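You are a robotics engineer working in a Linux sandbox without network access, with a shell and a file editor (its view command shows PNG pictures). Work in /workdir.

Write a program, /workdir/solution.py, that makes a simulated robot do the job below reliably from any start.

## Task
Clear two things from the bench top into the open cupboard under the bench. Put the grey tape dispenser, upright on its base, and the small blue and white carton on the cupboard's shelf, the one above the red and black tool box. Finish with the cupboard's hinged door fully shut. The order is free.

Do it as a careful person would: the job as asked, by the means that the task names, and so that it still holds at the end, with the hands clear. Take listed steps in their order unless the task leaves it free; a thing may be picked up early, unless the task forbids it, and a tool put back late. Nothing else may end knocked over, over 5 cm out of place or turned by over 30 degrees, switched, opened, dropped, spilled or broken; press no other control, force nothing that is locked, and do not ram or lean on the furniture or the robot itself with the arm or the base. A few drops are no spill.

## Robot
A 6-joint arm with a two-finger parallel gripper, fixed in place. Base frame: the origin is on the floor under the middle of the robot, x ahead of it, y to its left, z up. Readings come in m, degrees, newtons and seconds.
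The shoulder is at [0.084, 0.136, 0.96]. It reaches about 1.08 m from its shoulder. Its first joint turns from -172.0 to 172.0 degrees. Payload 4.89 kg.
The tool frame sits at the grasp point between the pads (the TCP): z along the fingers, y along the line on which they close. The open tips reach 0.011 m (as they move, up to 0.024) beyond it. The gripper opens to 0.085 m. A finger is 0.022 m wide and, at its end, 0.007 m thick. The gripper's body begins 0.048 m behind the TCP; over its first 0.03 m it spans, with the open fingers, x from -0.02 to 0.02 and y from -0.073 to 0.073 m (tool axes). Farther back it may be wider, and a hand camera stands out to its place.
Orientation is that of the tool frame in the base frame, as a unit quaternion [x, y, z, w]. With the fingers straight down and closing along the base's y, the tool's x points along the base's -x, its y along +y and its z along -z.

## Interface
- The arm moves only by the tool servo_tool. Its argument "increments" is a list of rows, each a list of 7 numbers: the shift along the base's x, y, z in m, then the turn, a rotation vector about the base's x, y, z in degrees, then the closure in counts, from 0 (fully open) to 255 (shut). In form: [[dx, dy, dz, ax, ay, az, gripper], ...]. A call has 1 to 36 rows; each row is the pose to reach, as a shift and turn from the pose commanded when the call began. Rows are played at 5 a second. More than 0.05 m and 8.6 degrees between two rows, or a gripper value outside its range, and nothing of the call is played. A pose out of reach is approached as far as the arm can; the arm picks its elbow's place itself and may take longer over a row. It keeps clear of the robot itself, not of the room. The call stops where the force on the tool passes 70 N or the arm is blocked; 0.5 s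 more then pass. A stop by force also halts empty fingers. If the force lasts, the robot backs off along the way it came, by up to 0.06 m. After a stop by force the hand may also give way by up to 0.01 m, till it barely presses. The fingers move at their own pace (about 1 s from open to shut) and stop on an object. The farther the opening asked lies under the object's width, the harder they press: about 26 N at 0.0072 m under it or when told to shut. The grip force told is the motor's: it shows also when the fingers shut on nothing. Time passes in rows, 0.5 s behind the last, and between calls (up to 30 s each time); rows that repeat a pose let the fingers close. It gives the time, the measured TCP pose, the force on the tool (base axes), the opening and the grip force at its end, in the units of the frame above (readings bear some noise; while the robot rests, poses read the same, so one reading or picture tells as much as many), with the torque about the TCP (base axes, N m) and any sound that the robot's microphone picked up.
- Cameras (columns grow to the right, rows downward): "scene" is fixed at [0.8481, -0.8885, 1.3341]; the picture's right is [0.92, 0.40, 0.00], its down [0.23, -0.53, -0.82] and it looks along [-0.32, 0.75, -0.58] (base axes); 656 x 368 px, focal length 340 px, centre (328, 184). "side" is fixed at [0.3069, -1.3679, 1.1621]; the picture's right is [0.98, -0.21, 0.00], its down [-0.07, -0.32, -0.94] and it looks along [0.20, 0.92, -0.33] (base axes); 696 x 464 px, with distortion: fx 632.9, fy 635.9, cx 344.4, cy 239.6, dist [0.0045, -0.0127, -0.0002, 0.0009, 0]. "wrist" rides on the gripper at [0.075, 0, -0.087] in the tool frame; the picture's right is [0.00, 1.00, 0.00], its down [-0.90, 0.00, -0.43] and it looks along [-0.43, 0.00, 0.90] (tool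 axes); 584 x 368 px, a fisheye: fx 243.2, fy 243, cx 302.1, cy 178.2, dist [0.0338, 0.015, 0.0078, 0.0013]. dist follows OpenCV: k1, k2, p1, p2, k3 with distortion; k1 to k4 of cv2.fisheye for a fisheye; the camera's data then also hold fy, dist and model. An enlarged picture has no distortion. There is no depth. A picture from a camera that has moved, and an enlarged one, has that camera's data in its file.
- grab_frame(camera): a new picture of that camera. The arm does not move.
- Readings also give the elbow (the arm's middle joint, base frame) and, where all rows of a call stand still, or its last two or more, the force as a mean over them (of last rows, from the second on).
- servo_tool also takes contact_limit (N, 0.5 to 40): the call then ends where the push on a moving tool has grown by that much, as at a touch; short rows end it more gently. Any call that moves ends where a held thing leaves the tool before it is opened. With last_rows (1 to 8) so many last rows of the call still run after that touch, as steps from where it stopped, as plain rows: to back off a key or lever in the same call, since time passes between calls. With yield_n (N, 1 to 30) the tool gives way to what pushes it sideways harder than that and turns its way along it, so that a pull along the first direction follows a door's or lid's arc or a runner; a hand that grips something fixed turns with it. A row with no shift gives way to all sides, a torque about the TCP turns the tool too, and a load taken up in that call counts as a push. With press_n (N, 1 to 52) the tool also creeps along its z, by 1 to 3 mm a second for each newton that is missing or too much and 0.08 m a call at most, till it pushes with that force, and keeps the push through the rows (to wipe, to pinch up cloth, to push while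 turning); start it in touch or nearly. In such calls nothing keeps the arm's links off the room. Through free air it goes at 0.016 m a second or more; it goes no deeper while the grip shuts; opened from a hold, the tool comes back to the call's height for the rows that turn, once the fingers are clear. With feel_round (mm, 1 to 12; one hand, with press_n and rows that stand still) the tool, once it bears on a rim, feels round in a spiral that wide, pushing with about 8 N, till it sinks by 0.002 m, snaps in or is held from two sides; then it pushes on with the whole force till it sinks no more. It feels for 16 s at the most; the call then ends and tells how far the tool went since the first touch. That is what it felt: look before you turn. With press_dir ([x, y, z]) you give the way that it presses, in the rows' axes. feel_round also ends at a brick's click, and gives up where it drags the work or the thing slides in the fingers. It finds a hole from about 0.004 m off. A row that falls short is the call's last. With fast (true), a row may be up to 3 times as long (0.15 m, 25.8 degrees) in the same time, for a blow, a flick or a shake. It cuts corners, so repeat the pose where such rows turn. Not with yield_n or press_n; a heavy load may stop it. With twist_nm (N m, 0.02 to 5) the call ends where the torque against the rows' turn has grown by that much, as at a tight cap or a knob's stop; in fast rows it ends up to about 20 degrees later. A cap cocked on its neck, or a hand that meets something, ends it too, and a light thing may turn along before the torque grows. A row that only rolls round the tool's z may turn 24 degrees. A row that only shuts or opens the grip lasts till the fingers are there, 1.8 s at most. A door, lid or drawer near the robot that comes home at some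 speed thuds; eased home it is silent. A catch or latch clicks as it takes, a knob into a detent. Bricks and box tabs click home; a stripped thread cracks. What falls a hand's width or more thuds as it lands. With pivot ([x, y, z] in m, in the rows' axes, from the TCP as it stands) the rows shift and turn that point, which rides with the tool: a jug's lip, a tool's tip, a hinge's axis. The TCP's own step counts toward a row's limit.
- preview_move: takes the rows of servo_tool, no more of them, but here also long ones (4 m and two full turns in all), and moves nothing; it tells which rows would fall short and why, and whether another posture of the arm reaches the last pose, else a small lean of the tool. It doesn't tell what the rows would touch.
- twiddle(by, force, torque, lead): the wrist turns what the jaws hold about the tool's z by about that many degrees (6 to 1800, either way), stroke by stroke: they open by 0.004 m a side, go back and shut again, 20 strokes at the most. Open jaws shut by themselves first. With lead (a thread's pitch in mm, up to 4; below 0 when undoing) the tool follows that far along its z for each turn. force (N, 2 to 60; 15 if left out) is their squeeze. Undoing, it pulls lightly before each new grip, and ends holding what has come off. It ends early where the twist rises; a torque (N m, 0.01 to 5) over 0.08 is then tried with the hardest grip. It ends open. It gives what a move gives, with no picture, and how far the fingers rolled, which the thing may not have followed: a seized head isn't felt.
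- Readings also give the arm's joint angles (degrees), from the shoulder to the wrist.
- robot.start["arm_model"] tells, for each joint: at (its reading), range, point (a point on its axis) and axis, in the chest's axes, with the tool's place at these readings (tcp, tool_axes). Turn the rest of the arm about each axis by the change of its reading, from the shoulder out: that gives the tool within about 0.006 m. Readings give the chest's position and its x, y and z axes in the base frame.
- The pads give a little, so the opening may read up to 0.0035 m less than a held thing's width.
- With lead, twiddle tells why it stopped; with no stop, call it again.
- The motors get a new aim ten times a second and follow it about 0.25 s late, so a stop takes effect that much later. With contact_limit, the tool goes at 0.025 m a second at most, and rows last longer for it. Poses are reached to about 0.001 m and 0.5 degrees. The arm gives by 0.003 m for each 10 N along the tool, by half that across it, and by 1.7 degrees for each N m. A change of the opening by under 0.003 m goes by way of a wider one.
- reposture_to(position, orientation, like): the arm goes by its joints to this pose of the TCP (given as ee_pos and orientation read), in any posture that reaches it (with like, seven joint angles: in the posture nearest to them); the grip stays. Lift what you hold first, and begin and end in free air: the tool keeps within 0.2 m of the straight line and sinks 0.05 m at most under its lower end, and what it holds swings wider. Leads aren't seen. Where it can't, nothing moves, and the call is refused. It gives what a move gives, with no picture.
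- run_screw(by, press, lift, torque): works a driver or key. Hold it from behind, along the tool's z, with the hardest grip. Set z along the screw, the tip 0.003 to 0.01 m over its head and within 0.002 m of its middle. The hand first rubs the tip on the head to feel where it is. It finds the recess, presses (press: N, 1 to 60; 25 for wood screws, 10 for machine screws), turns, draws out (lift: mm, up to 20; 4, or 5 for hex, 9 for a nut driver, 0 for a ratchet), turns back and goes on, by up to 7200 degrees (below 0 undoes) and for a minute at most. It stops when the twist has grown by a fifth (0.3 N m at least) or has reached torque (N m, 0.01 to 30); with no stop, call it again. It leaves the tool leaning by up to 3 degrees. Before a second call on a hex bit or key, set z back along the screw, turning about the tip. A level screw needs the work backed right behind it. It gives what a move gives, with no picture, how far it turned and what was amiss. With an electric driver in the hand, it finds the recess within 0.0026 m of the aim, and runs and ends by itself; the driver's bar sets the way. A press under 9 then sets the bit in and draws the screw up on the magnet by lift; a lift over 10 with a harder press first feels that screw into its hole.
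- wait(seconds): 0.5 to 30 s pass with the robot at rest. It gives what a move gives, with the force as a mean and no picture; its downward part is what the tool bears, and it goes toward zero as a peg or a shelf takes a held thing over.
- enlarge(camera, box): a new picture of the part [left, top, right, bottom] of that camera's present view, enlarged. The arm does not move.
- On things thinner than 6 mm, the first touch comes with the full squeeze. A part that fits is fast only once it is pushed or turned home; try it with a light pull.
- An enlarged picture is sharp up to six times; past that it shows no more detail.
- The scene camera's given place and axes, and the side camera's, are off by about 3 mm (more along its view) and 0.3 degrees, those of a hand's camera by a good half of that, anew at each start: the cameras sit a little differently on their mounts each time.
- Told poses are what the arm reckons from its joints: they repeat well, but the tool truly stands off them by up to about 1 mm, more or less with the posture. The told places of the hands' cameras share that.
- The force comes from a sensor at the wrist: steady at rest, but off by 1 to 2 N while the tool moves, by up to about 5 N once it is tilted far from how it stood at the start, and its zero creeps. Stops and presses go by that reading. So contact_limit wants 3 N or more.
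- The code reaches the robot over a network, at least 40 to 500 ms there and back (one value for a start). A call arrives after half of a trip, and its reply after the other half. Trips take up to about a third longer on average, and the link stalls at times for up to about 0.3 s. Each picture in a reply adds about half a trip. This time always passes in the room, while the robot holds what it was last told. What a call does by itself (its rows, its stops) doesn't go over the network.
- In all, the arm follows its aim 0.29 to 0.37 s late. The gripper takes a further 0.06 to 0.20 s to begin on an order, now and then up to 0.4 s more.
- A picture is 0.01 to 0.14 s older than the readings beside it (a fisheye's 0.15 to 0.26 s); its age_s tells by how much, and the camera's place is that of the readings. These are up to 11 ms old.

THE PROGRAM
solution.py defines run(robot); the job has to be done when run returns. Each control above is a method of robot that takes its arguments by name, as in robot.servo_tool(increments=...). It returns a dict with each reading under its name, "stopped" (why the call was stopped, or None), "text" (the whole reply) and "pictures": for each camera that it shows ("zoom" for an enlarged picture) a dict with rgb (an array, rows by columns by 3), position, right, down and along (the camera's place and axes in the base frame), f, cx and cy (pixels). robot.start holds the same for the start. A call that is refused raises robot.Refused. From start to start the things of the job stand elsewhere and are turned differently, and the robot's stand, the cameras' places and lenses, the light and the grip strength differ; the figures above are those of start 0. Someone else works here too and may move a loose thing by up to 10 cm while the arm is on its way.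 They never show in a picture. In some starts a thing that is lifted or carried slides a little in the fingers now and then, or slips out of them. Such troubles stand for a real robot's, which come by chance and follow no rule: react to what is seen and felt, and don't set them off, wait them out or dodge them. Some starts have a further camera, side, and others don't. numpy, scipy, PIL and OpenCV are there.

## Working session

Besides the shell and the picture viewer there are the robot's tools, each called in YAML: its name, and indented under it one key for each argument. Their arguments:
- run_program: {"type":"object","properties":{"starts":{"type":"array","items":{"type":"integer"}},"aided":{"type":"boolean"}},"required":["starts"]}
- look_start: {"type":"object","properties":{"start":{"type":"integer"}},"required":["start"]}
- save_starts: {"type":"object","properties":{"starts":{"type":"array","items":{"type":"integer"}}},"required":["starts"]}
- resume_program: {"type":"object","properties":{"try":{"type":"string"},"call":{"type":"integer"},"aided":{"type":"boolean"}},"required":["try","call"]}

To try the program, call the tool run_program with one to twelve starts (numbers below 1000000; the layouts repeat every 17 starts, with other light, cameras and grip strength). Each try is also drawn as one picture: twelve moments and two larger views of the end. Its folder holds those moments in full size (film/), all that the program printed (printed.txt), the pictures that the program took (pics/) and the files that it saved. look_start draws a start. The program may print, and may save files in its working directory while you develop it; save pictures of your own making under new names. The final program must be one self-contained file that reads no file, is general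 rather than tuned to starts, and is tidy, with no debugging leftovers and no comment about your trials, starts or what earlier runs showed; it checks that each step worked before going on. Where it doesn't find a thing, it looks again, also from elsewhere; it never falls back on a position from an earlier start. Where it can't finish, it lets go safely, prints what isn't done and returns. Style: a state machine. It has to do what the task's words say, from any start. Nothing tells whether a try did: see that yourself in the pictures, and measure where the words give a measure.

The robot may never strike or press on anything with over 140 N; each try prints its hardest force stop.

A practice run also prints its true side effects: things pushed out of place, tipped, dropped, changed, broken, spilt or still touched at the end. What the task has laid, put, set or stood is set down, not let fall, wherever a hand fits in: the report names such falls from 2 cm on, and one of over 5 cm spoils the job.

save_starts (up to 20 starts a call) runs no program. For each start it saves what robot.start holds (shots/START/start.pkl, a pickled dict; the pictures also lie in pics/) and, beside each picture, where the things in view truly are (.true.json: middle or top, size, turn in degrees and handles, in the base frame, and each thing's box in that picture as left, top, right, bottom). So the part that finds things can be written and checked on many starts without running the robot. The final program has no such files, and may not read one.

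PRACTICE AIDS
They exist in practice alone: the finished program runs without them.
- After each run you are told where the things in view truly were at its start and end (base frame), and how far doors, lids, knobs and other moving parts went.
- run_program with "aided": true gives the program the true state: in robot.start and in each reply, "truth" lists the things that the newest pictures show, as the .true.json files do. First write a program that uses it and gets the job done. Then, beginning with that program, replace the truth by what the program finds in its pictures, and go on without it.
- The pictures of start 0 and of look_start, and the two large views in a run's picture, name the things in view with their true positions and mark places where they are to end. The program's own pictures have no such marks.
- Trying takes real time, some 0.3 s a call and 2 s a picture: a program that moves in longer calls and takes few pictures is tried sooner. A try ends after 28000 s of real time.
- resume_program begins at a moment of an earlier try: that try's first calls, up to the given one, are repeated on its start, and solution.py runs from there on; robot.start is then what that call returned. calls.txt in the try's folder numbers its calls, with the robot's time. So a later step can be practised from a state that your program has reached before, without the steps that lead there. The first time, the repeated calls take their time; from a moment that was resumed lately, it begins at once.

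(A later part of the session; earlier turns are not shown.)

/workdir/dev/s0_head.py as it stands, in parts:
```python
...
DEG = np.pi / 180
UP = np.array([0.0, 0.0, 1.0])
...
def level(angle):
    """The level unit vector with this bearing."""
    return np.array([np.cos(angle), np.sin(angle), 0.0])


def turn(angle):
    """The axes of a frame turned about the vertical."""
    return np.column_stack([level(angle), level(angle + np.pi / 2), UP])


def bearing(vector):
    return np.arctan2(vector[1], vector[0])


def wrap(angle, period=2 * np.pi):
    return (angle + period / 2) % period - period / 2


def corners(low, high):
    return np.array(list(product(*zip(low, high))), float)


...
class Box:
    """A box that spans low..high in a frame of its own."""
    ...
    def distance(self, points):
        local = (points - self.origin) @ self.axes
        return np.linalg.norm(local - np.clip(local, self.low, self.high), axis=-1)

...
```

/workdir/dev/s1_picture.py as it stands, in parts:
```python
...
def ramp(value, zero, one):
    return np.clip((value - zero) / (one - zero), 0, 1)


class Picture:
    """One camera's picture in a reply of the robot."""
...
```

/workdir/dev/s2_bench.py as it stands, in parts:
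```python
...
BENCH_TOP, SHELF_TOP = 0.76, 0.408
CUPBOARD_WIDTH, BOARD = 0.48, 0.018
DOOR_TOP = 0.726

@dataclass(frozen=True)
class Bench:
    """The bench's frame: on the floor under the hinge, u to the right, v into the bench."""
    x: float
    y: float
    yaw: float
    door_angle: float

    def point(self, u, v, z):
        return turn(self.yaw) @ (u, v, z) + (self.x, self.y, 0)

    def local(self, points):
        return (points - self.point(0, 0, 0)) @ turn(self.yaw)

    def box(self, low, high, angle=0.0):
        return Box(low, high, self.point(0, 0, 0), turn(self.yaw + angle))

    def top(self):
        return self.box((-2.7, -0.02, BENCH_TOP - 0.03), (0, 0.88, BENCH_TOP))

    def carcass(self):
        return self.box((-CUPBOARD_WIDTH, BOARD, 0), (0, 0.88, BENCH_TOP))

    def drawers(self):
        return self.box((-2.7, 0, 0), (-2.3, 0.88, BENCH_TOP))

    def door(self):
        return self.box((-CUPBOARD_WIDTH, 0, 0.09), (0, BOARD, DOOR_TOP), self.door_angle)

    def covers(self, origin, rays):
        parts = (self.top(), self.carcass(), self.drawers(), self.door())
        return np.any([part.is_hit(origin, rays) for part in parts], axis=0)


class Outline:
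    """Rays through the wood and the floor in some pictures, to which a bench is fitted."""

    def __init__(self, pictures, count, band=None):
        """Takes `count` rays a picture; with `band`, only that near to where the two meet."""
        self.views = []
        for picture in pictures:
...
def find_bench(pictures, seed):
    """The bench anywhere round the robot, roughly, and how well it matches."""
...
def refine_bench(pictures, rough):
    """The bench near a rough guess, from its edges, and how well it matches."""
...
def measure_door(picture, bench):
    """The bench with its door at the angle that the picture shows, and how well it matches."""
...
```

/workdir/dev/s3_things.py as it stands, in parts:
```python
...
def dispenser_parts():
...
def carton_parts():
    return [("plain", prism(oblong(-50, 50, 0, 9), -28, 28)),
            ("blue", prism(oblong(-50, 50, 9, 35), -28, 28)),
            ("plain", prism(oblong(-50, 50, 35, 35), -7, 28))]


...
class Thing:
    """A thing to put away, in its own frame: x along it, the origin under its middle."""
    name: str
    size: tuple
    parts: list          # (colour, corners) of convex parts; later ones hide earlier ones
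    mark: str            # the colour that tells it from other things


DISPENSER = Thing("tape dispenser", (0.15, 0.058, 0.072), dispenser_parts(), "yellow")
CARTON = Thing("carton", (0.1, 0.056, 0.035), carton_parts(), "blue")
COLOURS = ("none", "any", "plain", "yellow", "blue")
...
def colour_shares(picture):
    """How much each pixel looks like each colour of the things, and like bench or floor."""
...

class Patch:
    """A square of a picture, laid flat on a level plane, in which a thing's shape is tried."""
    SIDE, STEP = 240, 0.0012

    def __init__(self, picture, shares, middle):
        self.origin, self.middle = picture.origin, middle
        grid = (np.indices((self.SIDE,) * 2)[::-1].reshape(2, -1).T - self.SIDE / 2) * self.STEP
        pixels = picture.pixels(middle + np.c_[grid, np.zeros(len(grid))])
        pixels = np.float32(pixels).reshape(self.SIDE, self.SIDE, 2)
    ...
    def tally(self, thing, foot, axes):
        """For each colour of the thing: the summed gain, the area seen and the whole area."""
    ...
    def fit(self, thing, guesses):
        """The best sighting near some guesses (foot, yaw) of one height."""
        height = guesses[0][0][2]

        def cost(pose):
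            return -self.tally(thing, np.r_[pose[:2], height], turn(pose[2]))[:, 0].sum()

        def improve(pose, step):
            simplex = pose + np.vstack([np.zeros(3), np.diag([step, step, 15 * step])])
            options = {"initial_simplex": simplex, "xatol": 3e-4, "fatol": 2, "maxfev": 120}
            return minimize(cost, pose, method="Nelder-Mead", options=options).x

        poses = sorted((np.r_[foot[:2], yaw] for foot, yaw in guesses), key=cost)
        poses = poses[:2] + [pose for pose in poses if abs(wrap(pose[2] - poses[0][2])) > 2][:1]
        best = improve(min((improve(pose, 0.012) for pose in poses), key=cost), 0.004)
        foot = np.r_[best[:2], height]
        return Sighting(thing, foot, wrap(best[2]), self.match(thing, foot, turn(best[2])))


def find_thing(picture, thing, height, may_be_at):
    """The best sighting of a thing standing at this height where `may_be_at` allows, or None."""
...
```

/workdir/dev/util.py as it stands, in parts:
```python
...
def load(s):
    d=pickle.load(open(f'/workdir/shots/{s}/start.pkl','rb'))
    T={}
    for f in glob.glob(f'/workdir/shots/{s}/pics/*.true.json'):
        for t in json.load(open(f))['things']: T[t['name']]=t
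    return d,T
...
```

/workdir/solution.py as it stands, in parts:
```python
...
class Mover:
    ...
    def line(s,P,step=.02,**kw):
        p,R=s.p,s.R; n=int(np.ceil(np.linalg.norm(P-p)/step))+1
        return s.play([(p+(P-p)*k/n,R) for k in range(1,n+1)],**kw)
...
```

```bash
cd /workdir/dev; cat > s4_arm.py <<'EOF'
# ---------------------------------------------------------------- the arm

@dataclass
class Pose:
    """A pose of the tool whose fingers close along a level line.

    The camera's side faces `heading`, and the fingers lean that way from straight down by `lean`.
    """
    position: np.ndarray
    heading: float
    lean: float

    @property
    def axes(self):
        ahead = level(self.heading)
        x = np.cos(self.lean) * ahead + np.sin(self.lean) * UP
        z = np.sin(self.lean) * ahead - np.cos(self.lean) * UP
        return np.column_stack([x, level(self.heading - np.pi / 2), z])

    def moved(self, ahead=0.0, up=0.0):
        return replace(self, position=self.position + ahead * level(self.heading) + up * UP)

    def drawn_back(self, distance):
        return replace(self, position=self.position - distance * self.axes[:, 2])

    def at_least(self, height):
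        return self.moved(up=max(height - self.position[2], 0))


class Arm:
    """The arm's reach and shape, with the elbow up and the wrist as it is at the start."""
    JOINTS = [0, 1, 3, 4, 5, 6]
    MARGINS = np.array([3, 3, 14, 3, 3, 2]) * DEG

    def __init__(self, start):
        model = start["arm_model"]
        point, axis = np.array(model["point"])[self.JOINTS], np.array(model["axis"])[self.JOINTS]
        self.base = point[0] + start["chest position"]
        self.upper_arm, self.forearm = np.linalg.norm(
            np.cross(np.diff(point[1:4], axis=0), axis[1]), axis=1)
        self.offset = (point[4] - point[0]) @ axis[1]
        self.wrist = abs((point[5] - point[4]) @ axis[4])
        self.hand = (model["tcp"] - point[4]) @ axis[5]
        low, high = np.array(model["range"])[self.JOINTS].T * DEG
        self.low, self.high = low + self.MARGINS, high - self.MARGINS
        self.stand = [Box((-0.22, -0.12, 0.72), (0.17, 0.12, 0.8), np.zeros(3), np.eye(3)),
                      Box((-0.14, -0.08, -1), (0.08, 0.08, 0.08), self.base, np.eye(3))]

    def plane(self, pose):
        """The bearing of the arm's upright plane."""
        centre = pose.drawn_back(self.hand).position - self.base
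        return bearing(centre) - np.arcsin(min(self.offset / np.hypot(*centre[:2]), 1))

    def swivel(self, pose):
        """The heading from the arm's plane; the last joint's stops lie near 0 and a full turn."""
        return (pose.heading - self.plane(pose)) % (2 * np.pi)

    def pose_with(self, position, swivel, lean):
        out = position - self.base
        aside = (self.offset + self.hand * np.sin(lean) * np.sin(swivel)) / np.hypot(*out[:2])
        return Pose(position, bearing(out) - np.arcsin(np.clip(aside, -1, 1)) + swivel, lean)

    def between(self, start, end, shares):
        """Poses on the straight way, turning the way round that the last joint allows."""
        first, last = (np.r_[pose.position, self.swivel(pose), pose.lean] for pose in (start, end))
        return [self.pose_with(row[:3], *row[3:]) for row in first + np.outer(shares, last - first)]

    def steps(self, start, end, shift, angle):
        """Into how many steps of this size the straight way falls."""
        poses = self.between(start, end, np.linspace(0, 1, 9))
        swing = 8 * abs(wrap(np.diff([pose.heading for pose in poses]))).max()
        return 1 + int(max(np.linalg.norm(end.position - start.position) / shift,
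                           np.hypot(swing, end.lean - start.lean) / angle))

    def rods(self, pose):
        """The links as rods (end, end, radius), or None where the pose is out of reach."""
        plane, along = self.plane(pose), pose.axes[:, 2]
        out, side = level(plane), level(plane + np.pi / 2)
        pitch = np.arctan2(-along @ out, -along[2])
        link = np.cos(pitch) * out - np.sin(pitch) * UP
        centre = pose.position - self.hand * along
        knee = centre - self.wrist * link
        wrist = knee - self.offset * side
        reach = wrist - self.base
        cosine = ((reach @ reach - self.upper_arm ** 2 - self.forearm ** 2)
                  / (2 * self.upper_arm * self.forearm))
        bend = np.arccos(np.clip(cosine, -1, 1))
        stoop = np.arctan2(reach @ out, reach[2]) - np.arctan2(
            self.forearm * np.sin(bend), self.upper_arm + self.forearm * cosine)
        roll = np.arctan2(np.cross(link, along) @ pose.axes[:, 0], -link @ pose.axes[:, 0])
        joints = np.array([plane, stoop, bend, stoop + bend - pitch, np.arccos(along @ side), roll])
        if (joints < self.low).any() or (joints > self.high).any():
            return None
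        elbow = self.base + self.upper_arm * (np.sin(stoop) * out + np.cos(stoop) * UP)
        outer_elbow = elbow + self.offset * side
        return [(outer_elbow - (elbow - self.base) / 2, outer_elbow, 0.06),
                (outer_elbow + 0.02 * side, elbow, 0.06), (elbow, wrist, 0.047),
                (wrist - 0.02 * side, knee, 0.045), (knee - 0.025 * link, centre, 0.045),
                (centre - 0.028 * along, pose.position - 0.125 * along, 0.044)]

    @staticmethod
    def hand_rods(pose, opening):
        """The hand's camera, its cable box, and its knuckles and fingers, as rods."""
        rods = [((0.04, 0, -0.12), (0.08, 0, -0.098), 0.021),
                ((-0.044, 0, -0.09), (-0.044, 0, -0.11), 0.02)]
        for side in (-1, 1):
            pad = side * opening / 2
            rods += [((0, pad + side * 0.013, -0.04), (0, side * 0.05, -0.085), 0.02),
                     ((0, pad, -0.025), (0, pad, 0.004), 0.012)]
        axes = pose.axes
        return [(pose.position + axes @ a, pose.position + axes @ b, r) for a, b, r in rods]

    def room(self, stops, obstacles, opening, load=None):
        """The least gap to the obstacles on the way through these poses; -1 if out of reach."""
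        poses, rods = list(stops[-1:]), []
        for start, end in zip(stops, stops[1:]):
            count = self.steps(start, end, 0.02, 8 * DEG)
            poses += self.between(start, end, np.arange(count) / count)
        for pose in poses:
            links = self.rods(pose)
            if links is None:
                return -1.0
            rods += links + self.hand_rods(pose, opening) + (load.rods(pose) if load else [])
        starts, ends, radii = map(np.array, zip(*rods))
        points = np.linspace(starts, ends, 10)
        return min((box.distance(points) - radii).min() for box in obstacles + self.stand)


class Hand:
    """Moves the tool and keeps the robot's newest readings."""
    OPEN, SHUT = 0, 255
    ROWS = 36

    def __init__(self, robot, arm):
        self.robot, self.arm = robot, arm
        self.reply, self.closure = robot.start, self.OPEN

    @property
    def pose(self):
        axes = Rotation.from_quat(self.reply["orientation"]).as_matrix()
        heading = bearing(axes[:, 1]) + np.pi / 2
        lean = np.arctan2(axes[:, 2] @ level(heading), -axes[2, 2])
        return Pose(np.array(self.reply["ee_pos"]), heading, lean)

    @property
    def opening(self):
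        return self.reply["grip_width"]

    def play(self, poses, **options):
        """One row for each pose. Tells whether they all ran."""
        position, facing = self.reply["ee_pos"], Rotation.from_quat(self.reply["orientation"])
        rows = [(pose.position - position).tolist()
                + (Rotation.from_matrix(pose.axes) * facing.inv()).as_rotvec(degrees=True).tolist()
                + [self.closure] for pose in poses]
        self.reply = self.robot.servo_tool(increments=rows, **options)
        return not self.reply["stopped"]

    def move(self, goal, shift=0.04, angle=7 * DEG):
        """Goes straight to a pose, easing in and out. Tells whether it got there."""
        start = self.pose
        rows = 2 + int(1.5 * self.arm.steps(start, goal, shift, angle))
        calls = -(-rows // self.ROWS)
        time = np.linspace(0, 1, 1 - (-rows // calls))[1:]
        eased = time ** 2 * (3 - 2 * time)
        return all(self.play(self.arm.between(start, goal, (call + eased) / calls))
                   for call in range(calls))

    def feel(self, goal, force, shift=0.005):
        """Goes slowly toward a pose. Tells whether it was stopped on the way."""
        start = self.pose
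        rows = min(self.arm.steps(start, goal, shift, 2 * DEG), self.ROWS)
        poses = self.arm.between(start, goal, np.arange(1, rows + 1) / rows)
        return not self.play(poses, contact_limit=force)

    def grip(self, closure):
        self.closure = closure
        self.play([self.pose] * 4)

    def look(self, camera="wrist"):
        self.reply = self.robot.wait(seconds=0.5)
        return Picture({**self.reply, **self.robot.grab_frame(camera=camera)}, camera)


EOF
cat > p3.py <<'EOF'
import pickle
def run(robot):
    arm=Arm(robot.start); m=Hand(robot,arm); out={}
    T={t['name']:t for t in robot.start['truth']}
    def log(tag):
        r=m.reply; print(tag,r['clock'],r['ee_pos'],'F',r['contact_force'],'T',r['wrist_torque'],'w',r['grip_width'],r['gripper_force'],(r['stopped'] or '')[:30],r.get('mean force'),[(k,r[k]) for k in r if k not in robot.start and k[:4] not in('join','stop','mean')])
    def truth(name):
        return [t for t in robot.grab_frame(camera='wrist')['truth'] if t['name']==name][0]
    name='tape dispenser'
    t=T[name]
    for x in (0.0,.008,.016):
        while True:
            c=np.array(t['centre']); yaw=t['yaw']*DEG; c[2]=.76
            P=Pose(c+x*level(yaw),yaw+np.pi,40*DEG)
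            m.move(P.moved(up=.14)); m.move(P.moved(up=.075)); t2=truth(name)
            if t2['centre']==t['centre']:break
            t=t2; m.move(P.moved(up=.14))
        m.feel(P.moved(up=.024),8,.002); log(f'probe {x}'); print(truth(name))
        m.move(P.moved(up=.14))
    b,_=find_bench([Picture(robot.start,c) for c in('scene','wrist')],0); print(b,T['bench cupboard door'])
    pics=[]
    for u,v in((-.3,-.38),(-.17,-.08)):
        m.move(Pose(b.point(u,v,1.02),b.yaw+90*DEG,25*DEG)); pics.append(m.look())
    b,q=refine_bench(pics,b); print(b,q)
    def push(a,gap):
        lean=np.interp(a,[10*DEG,85*DEG],[50*DEG,0]); z=np.interp(a,[10*DEG,85*DEG],[.68,.70])
        return Pose(b.point(0,0,z)-.33*level(b.yaw+a),b.yaw+a+90*DEG,lean).moved(ahead=-gap-.024*np.sin(lean)-.011*np.cos(lean))
    m.grip(255); P=push(b.door_angle,.03)
    m.move(P.moved(up=.15)); m.move(P); log('by door')
    for a0,a1 in((95,70),(70,40),(40,15),(15,6)):
        m.play([push(a*DEG,0) for a in np.linspace(a0,a1,20)]); log(f'{a1}'); print(truth('bench cupboard door')['now'])
    m.feel(push(0,-.012),15,.002); log('shut'); print(m.reply['text'], (m.pose.position-push(0,0).position)@level(b.yaw+90*DEG))
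    m.move(push(0,.1)); m.move(Pose(b.point(-.3,-.25,.85),b.yaw+90*DEG,25*DEG)); print(measure_door(m.look(),b))
EOF
cat s0_head.py s1_picture.py s2_bench.py s3_things.py s4_arm.py p3.py > ../solution.py
```

```text
(no output)
```

run_program:
  starts: [11]
  aided: true

```text
start 11: the program ran to its end; ended at 126 s after 45 calls; force stops 0; side effects: none; picture: runs/007_start11/film.png
truly, at the start (base frame, m): tape dispenser middle [0.397, 0.362, 0.796], turned 130.0 degrees; bench cupboard shelf top [0.824, 0.152, 0.408], turned -45.0 degrees; spare parts carton middle [0.404, 0.638, 0.777], turned -145.0 degrees; bench cupboard door middle [0.661, -0.337, 0.408], turned to 90.0 degrees (shut 0.0, open 110.0); charging cable middle [0.675, 0.232, 0.763]
truly, at the end (base frame, m): tape dispenser middle [0.472, 0.295, 0.796], turned 129.0 degrees; bench cupboard shelf top [0.824, 0.152, 0.408], turned -45.0 degrees; spare parts carton middle [0.404, 0.638, 0.777], turned -145.0 degrees; bench cupboard door middle [0.674, 0.004, 0.408], turned to -0.0 degrees (shut 0.0, open 110.0); charging cable middle [0.675, 0.232, 0.763]
truly, parts that move: bench cupboard door turns from 0 (shut) to 110 (open) degrees: 90 at the start, -0 to 90 on the way, -0 at the end; warming plate key slides from 0 (shut) to 2 (open) mm: -0 at the start, -0 to -0 on the way, -0 at the end
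0.1, -0.4, 1.0] T [0.02, 0.08, -0.03] w 0.0852 0.1 stopped in row 24: the force o None []
{'name': 'tape dispenser', 'centre': [0.472, 0.295, 0.796], 'size': [0.15, 0.058, 0.072], 'yaw': 129.0, 'tilt': 0, 'foot_top_z': [0.76, 0.832]}
probe 0.016 48.2 [0.4618, 0.3083, 0.7877] F [0.8, 1.0, 0.9] T [-0.04, 0.1, -0.08] w 0.0852 0.0 stopped in row 26: the force o None []
{'name': 'tape dispenser', 'centre': [0.472, 0.295, 0.796], 'size': [0.15, 0.058, 0.072], 'yaw': 129.0, 'tilt': 0, 'foot_top_z': [0.76, 0.832]}
Bench(x=np.float64(0.8484733515379157), y=np.float64(-0.17450053667014934), yaw=np.float64(-0.7774035391903618), door_angle=np.float64(1.52742396225413)) {'name': 'bench cupboard door', 'centre': [0.661, -0.337, 0.408], 'handles': [[0.559, -0.502, 0.57]], 'moves': 'turns', 'axis': [0.0, 0.0, 1.0], 'pivot': [0.838, -0.173, 0.09], 'now': 90.0, 'shut_open': [0.0, 110.0]}
Bench(x=np.float64(0.8394954228483231), y=np.float64(-0.17252858721609132), yaw=np.float64(-0.7860773607636207), door_angle=np.float64(1.557849793169501)) 0.7055168986083499
by door 90.5 [0.6319, -0.432, 0.7007] F [0.2, 0.4, 0.6] T [-0.08, 0.03, 0.02] w 0.0 22.1  None []
70 95.5 [0.5464, -0.3254, 0.6958] F [0.0, -0.5, 0.0] T [0.06, -0.01, -0.02] w 0.0 22.6  None []
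69.8
40 101.2 [0.5088, -0.1649, 0.6878] F [0.0, -0.5, 0.8] T [0.02, 0.01, 0.02] w 0.0 21.7  None []
39.7
15 106.8 [0.5413, -0.0292, 0.6818] F [0.2, 0.0, 1.0] T [-0.09, 0.1, 0.02] w 0.0 21.8  None []
14.6
6 112.4 [0.5669, 0.015, 0.6792] F [-0.2, -0.3, 0.6] T [-0.04, 0.07, 0.03] w 0.0 19.9  None []
5.8
shut 118.1 [0.5875, 0.0412, 0.6803] F [-0.4, -0.7, 0.7] T [-0.06, 0.1, 0.02] w 0.0 21.7 stopped in row 21: the force o None [('heard', 'click')]
clock: 118.1
ee_pos: [0.5875, 0.0412, 0.6803]
orientation: [0.836, 0.354, 0.386, -0.165]
contact_force: [-0.4, -0.7, 0.7]
wrist_torque: [-0.06, 0.1, 0.02]
grip_width: 0.0
gripper_force: 21.7
joint angles: [-32.0, 55.4, 0.0, 133.3, 202.2, 41.8, 108.2]
elbow: [0.3611, -0.179, 1.201]
joints allow a turn about the tool's z of: [60.0, -280.0]
chest position: [0.0001, -0.0, 0.96]
chest axes: [[1.0, 0.0, 0.0], [0.0, 1.0, 0.0], [0.0, 0.0, 1.0]]
heard: click
stopped in row 21: the force on the tool changed by as much as was asked; the commanded pose now lies on the row's line, as far along as the tool got -0.0018266733414904874
(Bench(x=np.float64(0.8394954228483231), y=np.float64(-0.17252858721609132), yaw=np.float64(-0.7860773607636207), door_angle=np.float64(0.0)), np.float64(0.8961209730440499))
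```

```bash
cd /workdir; head -4 runs/007_start11/printed.txt | cut -c1-140
```

```text
probe 0.0 22.2 [0.472, 0.2955, 0.7998] F [0.6, -0.6, 1.7] T [0.02, 0.12, -0.06] w 0.0852 0.0 stopped in row 22: the force o None []
{'name': 'tape dispenser', 'centre': [0.472, 0.295, 0.796], 'size': [0.15, 0.058, 0.072], 'yaw': 129.0, 'tilt': 0, 'foot_top_z': [0.76, 0.83
probe 0.008 34.9 [0.4668, 0.3017, 0.7946] F [0.1, -0.4, 1.0] T [0.02, 0.08, -0.03] w 0.0852 0.1 stopped in row 24: the force o None []
{'name': 'tape dispenser', 'centre': [0.472, 0.295, 0.796], 'size': [0.15, 0.058, 0.072], 'yaw': 129.0, 'tilt': 0, 'foot_top_z': [0.76, 0.83
```

View /workdir/runs/007_start11/film.png

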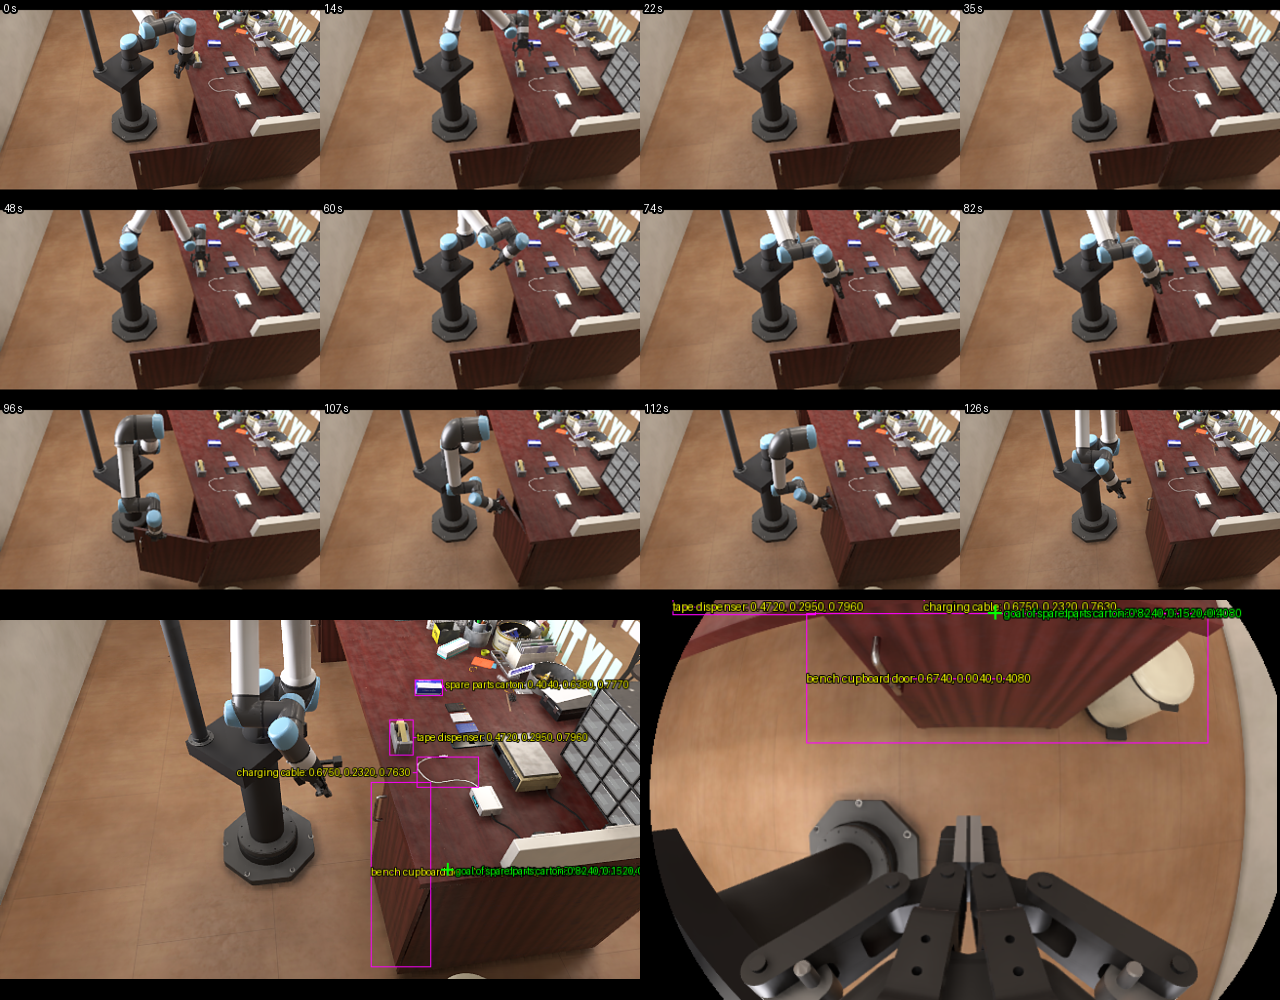

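```bash
cd /workdir/dev; python3 - <<'EOF'
s=open('s4_arm.py').read()
s=s.replace("    MARGINS = np.array([3, 3, 14, 3, 3, 2]) * DEG\n","    LEVER = 0.3          # turns the angle left to a joint's stop into a gap\n")
s=s.replace("""        low, high = np.array(model["range"])[self.JOINTS].T * DEG
        self.low, self.high = low + self.MARGINS, high - self.MARGINS
""","""        self.low, self.high = np.array(model["range"])[self.JOINTS].T * DEG
""")
s=s.replace('''"""The links as rods (end, end, radius), or None where the pose is out of reach."""''','''"""The links as rods (end, end, radius), and the gap left to the end of the reach."""''')
s=s.replace("""        if (joints < self.low).any() or (joints > self.high).any():
            return None
""","""        spare = min(self.upper_arm + self.forearm - np.linalg.norm(reach),
                    self.LEVER * np.minimum(joints - self.low, self.high - joints).min())
""")
s=s.replace("pose.position - 0.125 * along, 0.044)]","pose.position - 0.125 * along, 0.044)], spare")
a=s.index("    def room(");b=s.index("class Hand:")
s=s[:a]+'''    def room(self, stops, obstacles, opening, grip=None):
        """The least gap, to an obstacle or the end of the reach, on the way through some poses."""
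        poses, rods, gaps = list(stops[-1:]), [], []
        for start, end in zip(stops, stops[1:]):
            count = self.steps(start, end, 0.02, 8 * DEG)
            poses += self.between(start, end, np.arange(count) / count)
        for pose in poses:
            links, spare = self.rods(pose)
            rods += links + self.hand_rods(pose, opening) + (grip.rods(pose) if grip else [])
            gaps.append(spare)
        starts, ends, radii = map(np.array, zip(*rods))
        points = np.linspace(starts, ends, 10)
        return min(gaps + [(box.distance(points) - radii).min() for box in obstacles + self.stand])


'''+s[b:]
s=s.replace('''class Arm:
''','''@dataclass(frozen=True)
class Grip:
    """How the tool stands to a thing that it holds across its width."""
    thing: Thing
    facing: float        # the tool's heading from the thing's x
    along: float         # the grasp point along the thing's x
    height: float        # the grasp point over the thing's foot
    lean: float

    def pose(self, foot, yaw):
        """The tool's pose when the thing stands level at this place."""
        return Pose(foot + self.along * level(yaw) + self.height * UP, yaw + self.facing, self.lean)

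    def held(self, pose):
        """The thing's foot and axes when the tool is at this pose."""
        own = self.pose(np.zeros(3), 0.0)
        axes = pose.axes @ own.axes.T
        return pose.position - axes @ own.position, axes

    def rods(self, pose):
        foot, axes = self.held(pose)
        ends = foot + corners((-0.5, -0.5, 0), (0.5, 0.5, 1)) * self.thing.size @ axes.T
        return [(back, front, 0.0) for back, front in zip(ends[:4], ends[4:])]

    def as_seen(self, picture, pose):
        """The grip as the hand's camera shows it now, and how well that matches."""
        foot, axes = self.held(pose)
        patch = Patch(picture, colour_shares(picture), foot + axes[:, 2] * self.thing.size[2] / 2)

        def slid(change):
            return replace(self, along=self.along + change[0], height=self.height + change[1],
                           lean=self.lean + change[2])

        def cost(change):
            return -patch.tally(self.thing, *slid(change).held(pose))[:, 0].sum()

        best = min((improve(cost, np.zeros(3), step) for step in (0.008, -0.008)), key=cost)
        grip = slid(improve(cost, best, 0.004))
        return grip, patch.match(self.thing, *grip.held(pose))


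class Arm:
''')
s=s.replace('''    def look(self, camera="wrist"):
        self.reply = self.robot.wait(seconds=0.5)
        return Picture({**self.reply, **self.robot.grab_frame(camera=camera)}, camera)
''','''    def look(self, camera="wrist"):
        self.reply = self.robot.wait(seconds=0.5)
        return Picture({**self.reply, **self.robot.grab_frame(camera=camera)}, camera)
''').replace("    def grip(self, closure):","    def set_fingers(self, closure):")
open('s4_arm.py','w').write(s)

s=open('s3_things.py').read()
s=s.replace('''        def improve(pose, step):
            simplex = pose + np.vstack([np.zeros(3), np.diag([step, step, 15 * step])])
            options = {"initial_simplex": simplex, "xatol": 3e-4, "fatol": 2, "maxfev": 120}
            return minimize(cost, pose, method="Nelder-Mead", options=options).x

''','')
s=s.replace("improve(min((improve(pose, 0.012) for pose in poses), key=cost), 0.004)","improve(cost, min((improve(cost, pose, 0.012) for pose in poses), key=cost), 0.004)")
s=s.replace('''class Patch:''','''def improve(cost, guess, step):
    """The two lengths and one angle near a guess that cost least."""
    simplex = guess + np.vstack([np.zeros(3), np.diag([step, step, 15 * step])])
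    options = {"initial_simplex": simplex, "xatol": 3e-4, "fatol": 2, "maxfev": 120}
    return minimize(cost, guess, method="Nelder-Mead", options=options).x


class Patch:''')
s=s.replace("""    mark: str            # the colour that tells it from other things
""","""    mark: str            # the colour that tells it from other things
    holds: list          # (facing, along, height) as in Grip, with the palm just clear of it
""")
s=s.replace('''dispenser_parts(), "yellow")''','''dispenser_parts(), "yellow",
                  [(np.pi, 0.018, 0.033), (0.0, 0.01, 0.038)])''')
s=s.replace('''carton_parts(), "blue")''','''carton_parts(), "blue",
               [(np.pi, 0.005, 0.027), (0.0, -0.005, 0.027)])''')
open('s3_things.py','w').write(s)
EOF
cat > s5_job.py <<'EOF'
# ---------------------------------------------------------------- the job

class Setback(Exception):
    """A step did not work."""


class State(Enum):
    """The job's states; each value names the method of Job that does it."""
    FIND_BENCH = "find_bench"
    FIND_THINGS = "find_things"
    APPROACH = "approach"
    GRASP = "grasp"
    LIFT = "lift"
    CARRY = "carry"
    SET_DOWN = "set_down"
    CHECK_SHELF = "check_shelf"
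    SHUT_DOOR = "shut_door"
    CHECK_DOOR = "check_door"
    RECOVER = "recover"
    FINISH = "finish"


class Job:
    THINGS = (DISPENSER, CARTON)
    ROOM, LEAST_ROOM = 0.011, 0.002
    GOOD_MATCH = 0.45
    WIDE = 0.085
    HOVER = 0.1
    MOST_SETBACKS = 14

    def __init__(self, robot):
        self.robot = robot
        self.arm = Arm(robot.start)
        self.hand = Hand(robot, self.arm)
        self.bench = None
        self.seen = {}           # the newest sighting of each thing that is not in the hand
        self.thing = None        # the thing whose turn it is
        self.grip = None         # how it is held, or is to be
        self.holding = False
        self.target = None
        self.lost = set()
        self.door_shut = False
        self.setbacks = 0

    def run(self):
        state = State.FIND_BENCH
        while state:
            try:
                state = getattr(self, state.value)()
            except (Setback, self.robot.Refused) as setback:
                print(f"{state.name}: {setback}")
                self.setbacks += 1
                state = State.RECOVER if self.setbacks < self.MOST_SETBACKS else State.FINISH

    # ---- routes

    def obstacles(self, but=None):
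        bench, width = self.bench, CUPBOARD_WIDTH
        return [bench.top(), bench.door(),
                bench.box((-width, BOARD, 0), (BOARD - width, 0.88, BENCH_TOP)),
                bench.box((-BOARD, BOARD, 0), (0, 0.88, BENCH_TOP)),
                bench.box((-width, 0.03, 0), (0, 0.88, SHELF_TOP)),
                bench.box((-0.55, 0.38, BENCH_TOP), (0, 0.88, BENCH_TOP + 0.08)),
                bench.box((-2.7, 0.5, BENCH_TOP), (0, 0.88, BENCH_TOP + 0.15)),
                *(sighting.box() for thing, sighting in self.seen.items() if thing is not but)]

    def choose(self, options, room, what, enough=ROOM):
        """The first option with room enough, or else the one with the most."""
        best, most = None, min(self.LEAST_ROOM, enough)
        for option in options:
            gap = room(option)
            if gap >= enough:
                return option
            if gap > most:
                best, most = option, gap
        if best is None:
            raise Setback(f"no room for {what}")
        return best

    def facing_bench(self, u, v, z, lean):
        return Pose(self.bench.point(u, v, z), self.bench.yaw + np.pi / 2, lean)

    def routes(self, start, goal):
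        """Ways from one pose to another, the plainest first."""
        def is_low(pose):
            return pose.position[2] < BENCH_TOP - 0.12

        def way_up(pose, height):
            if not is_low(pose):
                return [pose, pose.at_least(height)]
            mouth = self.facing_bench(-0.21, -0.14, SHELF_TOP + 0.13, pose.lean)
            edge = [self.facing_bench(-0.3, 0.06, height, pose.lean)] if self.holding else []
            return [pose, mouth, mouth.at_least(height)] + edge

        if is_low(start) and is_low(goal):
            yield [start, goal]
            yield way_up(start, 0)[:2] + [goal]
            return
        cruise = BENCH_TOP + (self.grip.height + self.lift_needed() if self.holding else 0.18)
        for height in (cruise, cruise + 0.05, cruise + 0.12):
            out, back = way_up(start, height), way_up(goal, height)[::-1]
            yield out + back
            near = self.bench.point(self.bench.local(self.arm.base)[0] + 0.1, 0.05, height)
            turns = [self.arm.pose_with(near, self.arm.swivel(pose), pose.lean)
                     for pose in (out[-1], back[0])]
            yield out + turns + back

    def lift_needed(self):
        tops = [s.foot[2] + thing.size[2] for thing, s in self.seen.items()]
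        return max([BENCH_TOP + 0.035] + tops) + 0.03 - BENCH_TOP

    def travel(self, goal):
        start, grip = self.hand.pose, self.grip if self.holding else None

        def room(stops):
            return self.arm.room(stops, self.obstacles(), self.hand.opening, grip)

        enough = min(self.ROOM, room([start]) - 0.002)
        for stop in self.choose(self.routes(start, goal), room, "the arm's way", enough)[1:]:
            self.move(stop)

    def move(self, goal):
        if self.arm.steps(self.hand.pose, goal, 0.002, DEG) == 1:
            return
        pace = (0.03, 6 * DEG) if self.holding else (0.045, 7.5 * DEG)
        if not self.hand.move(goal, *pace):
            raise Setback(self.hand.reply["stopped"])
        if self.holding and not self.is_gripped():
            raise Setback(f"the {self.thing.name} is no longer in the fingers")

    def is_gripped(self):
        return abs(self.hand.opening - self.thing.size[1]) < 0.006

    # ---- looking

    def spot(self, picture, thing, height):
        def may_be_at(point):
            u, v, _ = self.bench.local(point)
            left = -2.7 if height == BENCH_TOP else -CUPBOARD_WIDTH
            return (left < u < 0 and -0.08 < v < 0.55
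                    and np.hypot(*(point - self.arm.base)[:2]) < 1.15)

        sighting = find_thing(picture, thing, height, may_be_at)
        if sighting is None or sighting.match < self.GOOD_MATCH:
            return None
        self.seen[thing] = sighting
        return sighting

    def is_stowed(self, thing):
        if thing not in self.seen or self.seen[thing].foot[2] > SHELF_TOP + 0.1:
            return False
        box = self.seen[thing].box()
        return self.bench.local(box.origin + corners(box.low, box.high) @ box.axes.T)[:, 1].min() > 0.045

    def bench_views(self):
        ahead = self.bench.local(self.arm.base)[0]
        for u, v, z, swivel in ((0, 0, 1.05, 25), (0.25, 0.02, 1.0, 60), (-0.2, 0.1, 1.0, 80),
                                (0.05, 0.2, 0.98, 140)):
            yield self.arm.pose_with(self.bench.point(ahead + u, v, z), swivel * DEG, 27 * DEG)

    def shelf_views(self):
        for u, v, z in ((-0.24, 0.0, 0.14), (-0.2, -0.08, 0.16), (-0.3, 0.03, 0.13)):
            yield self.facing_bench(u, v, SHELF_TOP + z, 50 * DEG)

    def search(self, things, views, height):
        missing = list(things)
        for view in views:
            if missing and self.arm.room([view], self.obstacles(), self.WIDE) > self.ROOM:
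                self.travel(view)
                picture = self.hand.look()
                missing = [thing for thing in missing if not self.spot(picture, thing, height)]
        return missing

    # ---- states

    def find_bench(self):
        pictures = [self.hand.look(camera) for camera in ("scene", "wrist")]
        self.bench, match = find_bench(pictures, self.setbacks)
        if match < 0.75:
            self.bench = None
            raise Setback("the bench is not to be seen")
        pictures = []
        for u, v in ((-0.3, -0.38), (-0.2, -0.08)):
            self.travel(self.facing_bench(u, v, BENCH_TOP + 0.26, 25 * DEG))
            pictures.append(self.hand.look())
        self.bench, match = refine_bench(pictures, self.bench)
        return State.FIND_THINGS

    def find_things(self):
        wanted = [t for t in self.THINGS if not self.is_stowed(t) and t not in self.lost]
        missing = self.search(wanted, self.bench_views(), BENCH_TOP)
        self.lost.update(self.search(missing, self.shelf_views(), SHELF_TOP))
        wanted = [t for t in self.THINGS if not self.is_stowed(t) and t not in self.lost]
        if not wanted:
            return State.SHUT_DOOR
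        self.plan_grasp(wanted)
        return State.APPROACH

    def plan_grasp(self, things):
        def options():
            for thing, skew, lean in product(things, (0, 4, -4, 8, -8), (40, 47)):
                for hold in thing.holds:
                    grip, sighting = Grip(thing, *hold, lean * DEG), self.seen[thing]
                    pose = grip.pose(sighting.foot, sighting.yaw)
                    yield grip, replace(pose, heading=pose.heading + skew * DEG)

        def room(option):
            grip, pose = option
            return self.arm.room(self.way_to(pose), self.obstacles(but=grip.thing), self.WIDE)

        self.grip, self.target = self.choose(options(), room, "a grasp")
        self.thing = self.grip.thing

    def way_to(self, grasp):
        """The poses by which the open hand comes to a grasp."""
        if grasp.position[2] > BENCH_TOP:
            return [grasp.drawn_back(self.HOVER), grasp]
        return [grasp.moved(-0.14, 0.075), grasp.moved(-0.05, 0.022), grasp.drawn_back(0.015), grasp]

    def approach(self):
        for _ in range(5):
            before = self.target
            self.travel(self.way_to(before)[0])
            if not self.spot(self.hand.look(), self.thing, self.seen[self.thing].foot[2]):
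                raise Setback(f"the {self.thing.name} is not where it was")
            self.plan_grasp([self.thing])
            if self.arm.steps(before, self.target, 0.012, 6 * DEG) == 1:
                return State.GRASP
        raise Setback(f"the {self.thing.name} does not keep its place")

    def grasp(self):
        first, *others = self.way_to(self.target)
        self.move(first)
        stopped = any(self.hand.feel(pose, 8) for pose in others)
        if stopped and np.linalg.norm(self.hand.pose.position - self.target.position) > 0.006:
            raise Setback("the fingers met something on their way")
        grip, match = self.grip.as_seen(self.hand.look(), self.hand.pose)
        if match < 0.3 or abs(grip.along - self.grip.along) > 0.015:
            raise Setback(f"the {self.thing.name} is not between the fingers")
        self.hand.set_fingers(Hand.SHUT)
        if not self.is_gripped():
            raise Setback(f"the fingers did not close on the {self.thing.name}'s sides")
        self.holding = True
        del self.seen[self.thing]
        return State.LIFT

    def lift(self):
        if self.target.position[2] > BENCH_TOP:
            self.move(self.hand.pose.moved(up=self.lift_needed()))
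        else:
            for pose in self.way_to(self.hand.pose)[-2::-1]:
                self.move(pose)
        self.check_grip()
        return State.CARRY

    def check_grip(self):
        grip, match = self.grip.as_seen(self.hand.look(), self.hand.pose)
        if not self.is_gripped():
            raise Setback(f"the {self.thing.name} is no longer in the fingers")

    def plan_place(self):
        def options():
            for u, heading in product((-0.17, -0.19, -0.32, -0.34, -0.3, -0.21, -0.36, -0.14),
                                      (90, 80, 100, 70)):
                pose = self.grip.pose(self.bench.point(u, 0.16, SHELF_TOP),
                                      self.bench.yaw + heading * DEG - self.grip.facing)
                yield [pose.moved(-0.14, 0.075), pose.moved(-0.05, 0.026), pose.moved(0, 0.016)]

        def room(stops):
            return self.arm.room(stops, self.obstacles(), self.WIDE, self.grip)

        return self.choose(options(), room, "a place on the shelf")

    def carry(self):
        self.travel(self.plan_place()[0])
        self.check_grip()
        return State.SET_DOWN

    def set_down(self):
        first, *others = self.plan_place()
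        self.move(first)
        if any(self.hand.feel(pose, 10) for pose in others):
            raise Setback("something is in the way in the cupboard")
        if not self.hand.feel(others[-1].moved(up=-0.03), 10, 0.002):
            raise Setback("the shelf was not felt")
        self.release()
        return State.CHECK_SHELF

    def release(self):
        self.hand.set_fingers(Hand.OPEN)
        self.holding = False
        for pose in self.way_to(self.hand.pose)[-2::-1]:
            self.hand.move(pose, 0.015)

    def check_shelf(self):
        self.search([self.thing], self.shelf_views(), SHELF_TOP)
        return State.FIND_THINGS

    def at_door(self, angle, radius, gap=0.0):
        """The pose with the shut fingertips on the outer face of the door at this angle."""
        share = ramp(angle, 85 * DEG, 10 * DEG)
        lean, direction = share * 50 * DEG, self.bench.yaw + angle
        on_door = self.bench.point(0, 0, DOOR_TOP - 0.026 - 0.02 * share) - radius * level(direction)
        tip = 0.024 * np.sin(lean) + 0.011 * np.cos(lean)
        return Pose(on_door, direction + np.pi / 2, lean).moved(-gap - tip)

    def shut_door(self):
        angles = np.arange(5 * DEG, self.bench.door_angle + 7 * DEG, 1.5 * DEG)[::-1]
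        arcs = ([self.at_door(angle, radius) for angle in angles] for radius in (0.33, 0.26, 0.2))
        arc = self.choose(arcs, lambda stops: self.arm.room(stops, [self.bench.top()], 0), "the door")
        self.travel(arc[0].moved(up=0.18))
        self.hand.set_fingers(Hand.SHUT)
        self.move(arc[0].moved(up=0.07))
        if self.hand.feel(arc[0], 8):
            raise Setback("the fingers met something beside the door")
        for part in np.array_split(arc, 1 + len(arc) // Hand.ROWS):
            if not self.hand.play(part):
                raise Setback("the door does not swing")
        radius = np.linalg.norm(np.cross(arc[0].position - self.bench.point(0, 0, 0), level(arc[0].heading))[2])
        stopped = self.hand.feel(self.at_door(0, radius, -0.012), 15, 0.002)
        self.bench = replace(self.bench, door_angle=0.0)
        self.move(self.at_door(0, radius, 0.08))
        return State.CHECK_DOOR

    def check_door(self):
        self.travel(self.facing_bench(-0.3, -0.2, BENCH_TOP + 0.18, 30 * DEG))
        self.hand.set_fingers(Hand.OPEN)
        self.bench, match = measure_door(self.hand.look(), self.bench)
        self.door_shut = self.bench.door_angle < 1.2 * DEG
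        return State.FINISH

    def recover(self):
        if self.bench is None:
            return State.FIND_BENCH
        if self.holding and self.is_gripped():
            return State.FINISH
        self.release()
        return State.FIND_THINGS

    def finish(self):
        left = [f"the {t.name} is not on the shelf" for t in self.THINGS if not self.is_stowed(t)]
        left += [] if self.door_shut else ["the door is not shut"]
        print("Not done: " + "; ".join(left) if left else "Done.")


def run(robot):
    Job(robot).run()
EOF
cat > s9_debug.py <<'EOF'


# ======== practice-only logging ========
import pickle
_LOG=[];_PICS=[];_S={}
def _p(*a): _LOG.append(' '.join(str(x) for x in a))
def _truth(r):
    o=''
    for t in r.get('truth') or []:
        if t['name'] in('tape dispenser','spare parts carton') and 'ee_pos' in r:
            d=np.array(t['centre'])-r['ee_pos']
            if np.linalg.norm(d)<.09:
                A=Rotation.from_quat(r['orientation']).as_matrix();h=bearing(A[:,1])+np.pi/2
                o+=f" <{t['name'][:4]} rel {(d@turn(h)*1000).round().astype(int)} tilt {t['tilt']} yaw {wrap(t['yaw']*DEG-h,np.pi)/DEG:.0f} z {t['foot_top_z'][0]}>"
            elif _S.get(t['name'])!=t['centre']: o+=f" <{t['name'][:4]} {t['centre']} yaw {t['yaw']} tilt {t['tilt']}>"
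            _S[t['name']]=t['centre']
    return o
class _Proxy:
    def __init__(s,r): s.r=r; s.start=r.start; s.Refused=r.Refused; s.n=0; s.last=r.start
    def __getattr__(s,name):
        def f(**kw):
            r=getattr(s.r,name)(**kw); s.n+=1
            if name=='grab_frame':
                _PICS.append({**s.last,**r,'n':s.n,'state':_S.get('state')}); _p(f'  {s.n} pic#{len(_PICS)-1}',_truth({**s.last,**r}))
            else:
                s.last=r
                if name!='wait' or r.get('heard'): _p(f"  {s.n} t{r['clock']} r{len(kw.get('increments',[]))} {kw.get('contact_limit','')} {np.round(r['ee_pos'],3)} F{r['contact_force']} w{r['grip_width']} g{r['gripper_force']} {(r['stopped'] or '')[:60]} {r.get('heard','')}",_truth(r))
            return r
        return f
def _fmt(x):
    if isinstance(x,tuple): return ' '.join(_fmt(i) for i in x)
    if isinstance(x,Sighting): return f'{x.thing.name} {x.foot.round(3)} yaw {x.yaw/DEG:.1f} match {x.match:.2f}'
    if isinstance(x,Bench): return f'{x.x:.4f} {x.y:.4f} {x.yaw/DEG:.2f} door {x.door_angle/DEG:.1f}'
    if isinstance(x,Grip): return f'facing {x.facing/DEG:.0f} along {x.along:.4f} h {x.height:.4f} lean {x.lean/DEG:.1f}'
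    return f'{x:.2f}' if isinstance(x,float) else str(x)
def _wrapf(f,name):
    def g(*a,**k):
        r=f(*a,**k); _p('   =',name,_fmt(r)); return r
    return g
for _n in('find_bench','refine_bench','measure_door','find_thing'): globals()[_n]=_wrapf(globals()[_n],_n)
Grip.as_seen=_wrapf(Grip.as_seen,'as_seen')
def _wraps(f,name):
    def g(self):
        _p(name); _S['state']=name
        try: return f(self)
        except Exception as e: _p('!!',repr(e)); raise
    return g
for _s in State: setattr(Job,_s.value,_wraps(getattr(Job,_s.value),_s.name))
_run=run
def run(robot):
    try: _run(_Proxy(robot))
    finally:
        open('log.txt','w').write('\n'.join(_LOG)+'\n'); pickle.dump(_PICS,open('pics.pkl','wb'))
EOF
cat > mk.sh <<'EOF'
cd /workdir/dev; cat s0_head.py s1_picture.py s2_bench.py s3_things.py s4_arm.py s5_job.py > sol.py
if [ "$1" = final ]; then cp sol.py ../solution.py; else cat sol.py s9_debug.py $1 > ../solution.py; fi; python3 -c "import sys; sys.path.insert(0,'..'); import solution"
EOF
bash mk.sh
```

```text
(no output)
```

run_program:
  starts: [0,9]
  aided: true

```text
start 0: the program ran to its end; ended at 285 s after 108 calls; force stops 0; side effects: blue carton is still touched; picture: runs/008_start0/film.png
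truly, at the start (base frame, m): tape dispenser middle [0.651, 0.453, 0.796], turned 43.0 degrees; spare parts carton middle [0.459, 0.551, 0.777], turned -19.0 degrees; bench cupboard door middle [0.767, -0.302, 0.408], turned to 90.0 degrees (shut 0.0, open 110.0); charging cable middle [0.781, 0.267, 0.763]
truly, at the end (base frame, m): tape dispenser middle [0.941, 0.095, 0.444], turned 45.0 degrees; bench cupboard shelf top [0.93, 0.187, 0.408], turned -45.0 degrees; spare parts carton middle [0.877, 0.028, 0.478], turned -135.0 degrees; bench cupboard door middle [0.767, -0.302, 0.408], turned to 90.0 degrees (shut 0.0, open 110.0); tool box lid middle [0.935, 0.193, 0.231], turned to -0.0 degrees (shut 0.0, open 105.0); left tool box catch middle [0.799, 0.191, 0.19], turned to 0.0 degrees (shut 0.0, open 100.0); bench charger middle [0.955, 0.233, 0.777], turned -45.0 degrees; bench charger cord middle [1.077, 0.168, 0.769]; charging cable middle [0.781, 0.267, 0.763]; tool box middle [0.935, 0.193, 0.137], turned -45.0 degrees; bench charger plug middle [1.144, 0.129, 0.835], turned -135.0 degrees
truly, parts that move: bench cupboard door turns from 0 (shut) to 110 (open) degrees: 90 at the start, 90 to 90 on the way, 90 at the end; warming plate key slides from 0 (shut) to 2 (open) mm: -0 at the start, -0 to -0 on the way, -0 at the end; tool box lid turns from 0 (shut) to 105 (open) degrees: -0 at the start, -0 to -0 on the way, -0 at the end; left tool box catch turns from 0 (shut) to 100 (open) degrees: 0 at the start, 0 to 0 on the way, 0 at the end; pedal bin lid turns from 0 (shut) to 94 (open) degrees: -0 at the start, -0 to -0 on the way, -0 at the end; right tool box catch turns from 0 (shut) to 100 (open) degrees: 0 at the start, 0 to 0 on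 the way, 0 at the end
APPROACH: the tape dispenser is not where it was
SET_DOWN: something is in the way in the cupboard
Not done: the tape dispenser is not on the shelf; the carton is not on the shelf; the door is not shut

start 9: the program ran to its end; ended at 284 s after 116 calls; force stops 0; side effects: blue carton is still touched; picture: runs/008_start9/film.png
truly, at the start (base frame, m): tape dispenser middle [0.257, 0.572, 0.796], turned -57.0 degrees; bench cupboard shelf top [0.575, 0.74, 0.408], turned 0.0 degrees; spare parts carton middle [0.124, 0.627, 0.777], turned -3.0 degrees; bench cupboard door middle [0.806, 0.279, 0.408], turned to 90.0 degrees (shut 0.0, open 110.0); spare battery middle [0.125, 0.865, 0.763], turned 0.0 degrees; spare battery middle [0.06, 0.865, 0.763], turned 0.0 degrees; charging cable middle [0.413, 0.691, 0.763]
truly, at the end (base frame, m): tape dispenser middle [0.645, 0.706, 0.444], turned -90.0 degrees; bench cupboard shelf top [0.575, 0.74, 0.408], turned 0.0 degrees; spare parts carton middle [0.645, 0.591, 0.467], turned -90.0 degrees; bench cupboard door middle [0.806, 0.279, 0.408], turned to 90.0 degrees (shut 0.0, open 110.0); right tool box catch middle [0.67, 0.65, 0.19], turned to 0.0 degrees (shut 0.0, open 100.0); tool box lid middle [0.575, 0.748, 0.231], turned to -0.0 degrees (shut 0.0, open 105.0); left tool box catch middle [0.48, 0.65, 0.19], turned to 0.0 degrees (shut 0.0, open 100.0); bench charger middle [0.56, 0.79, 0.777], turned 0.0 degrees; charging cable middle [0.413, 0.691, 0.763]; bench charger cord middle [0.693, 0.831, 0.769]; tool box middle [0.575, 0.748, 0.137], turned 0.0 degrees
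truly, parts that move: bench cupboard door turns from 0 (shut) to 110 (open) degrees: 90 at the start, 90 to 90 on the way, 90 at the end; warming plate key slides from 0 (shut) to 2 (open) mm: -0 at the start, -0 to -0 on the way, -0 at the end; right tool box catch turns from 0 (shut) to 100 (open) degrees: 0 at the start, 0 to 0 on the way, 0 at the end; tool box lid turns from 0 (shut) to 105 (open) degrees: -0 at the start, -0 to -0 on the way, -0 at the end; left tool box catch turns from 0 (shut) to 100 (open) degrees: 0 at the start, 0 to 0 on the way, 0 at the end; pedal bin lid turns from 0 (shut) to 94 (open) degrees: -0 at the start, -0 to -0 on the way, -0 at the end
APPROACH: the tape dispenser is not where it was
APPROACH: no room for the arm's way
SET_DOWN: something is in the way in the cupboard
Not done: the tape dispenser is not on the shelf; the carton is not on the shelf; the door is not shut
```

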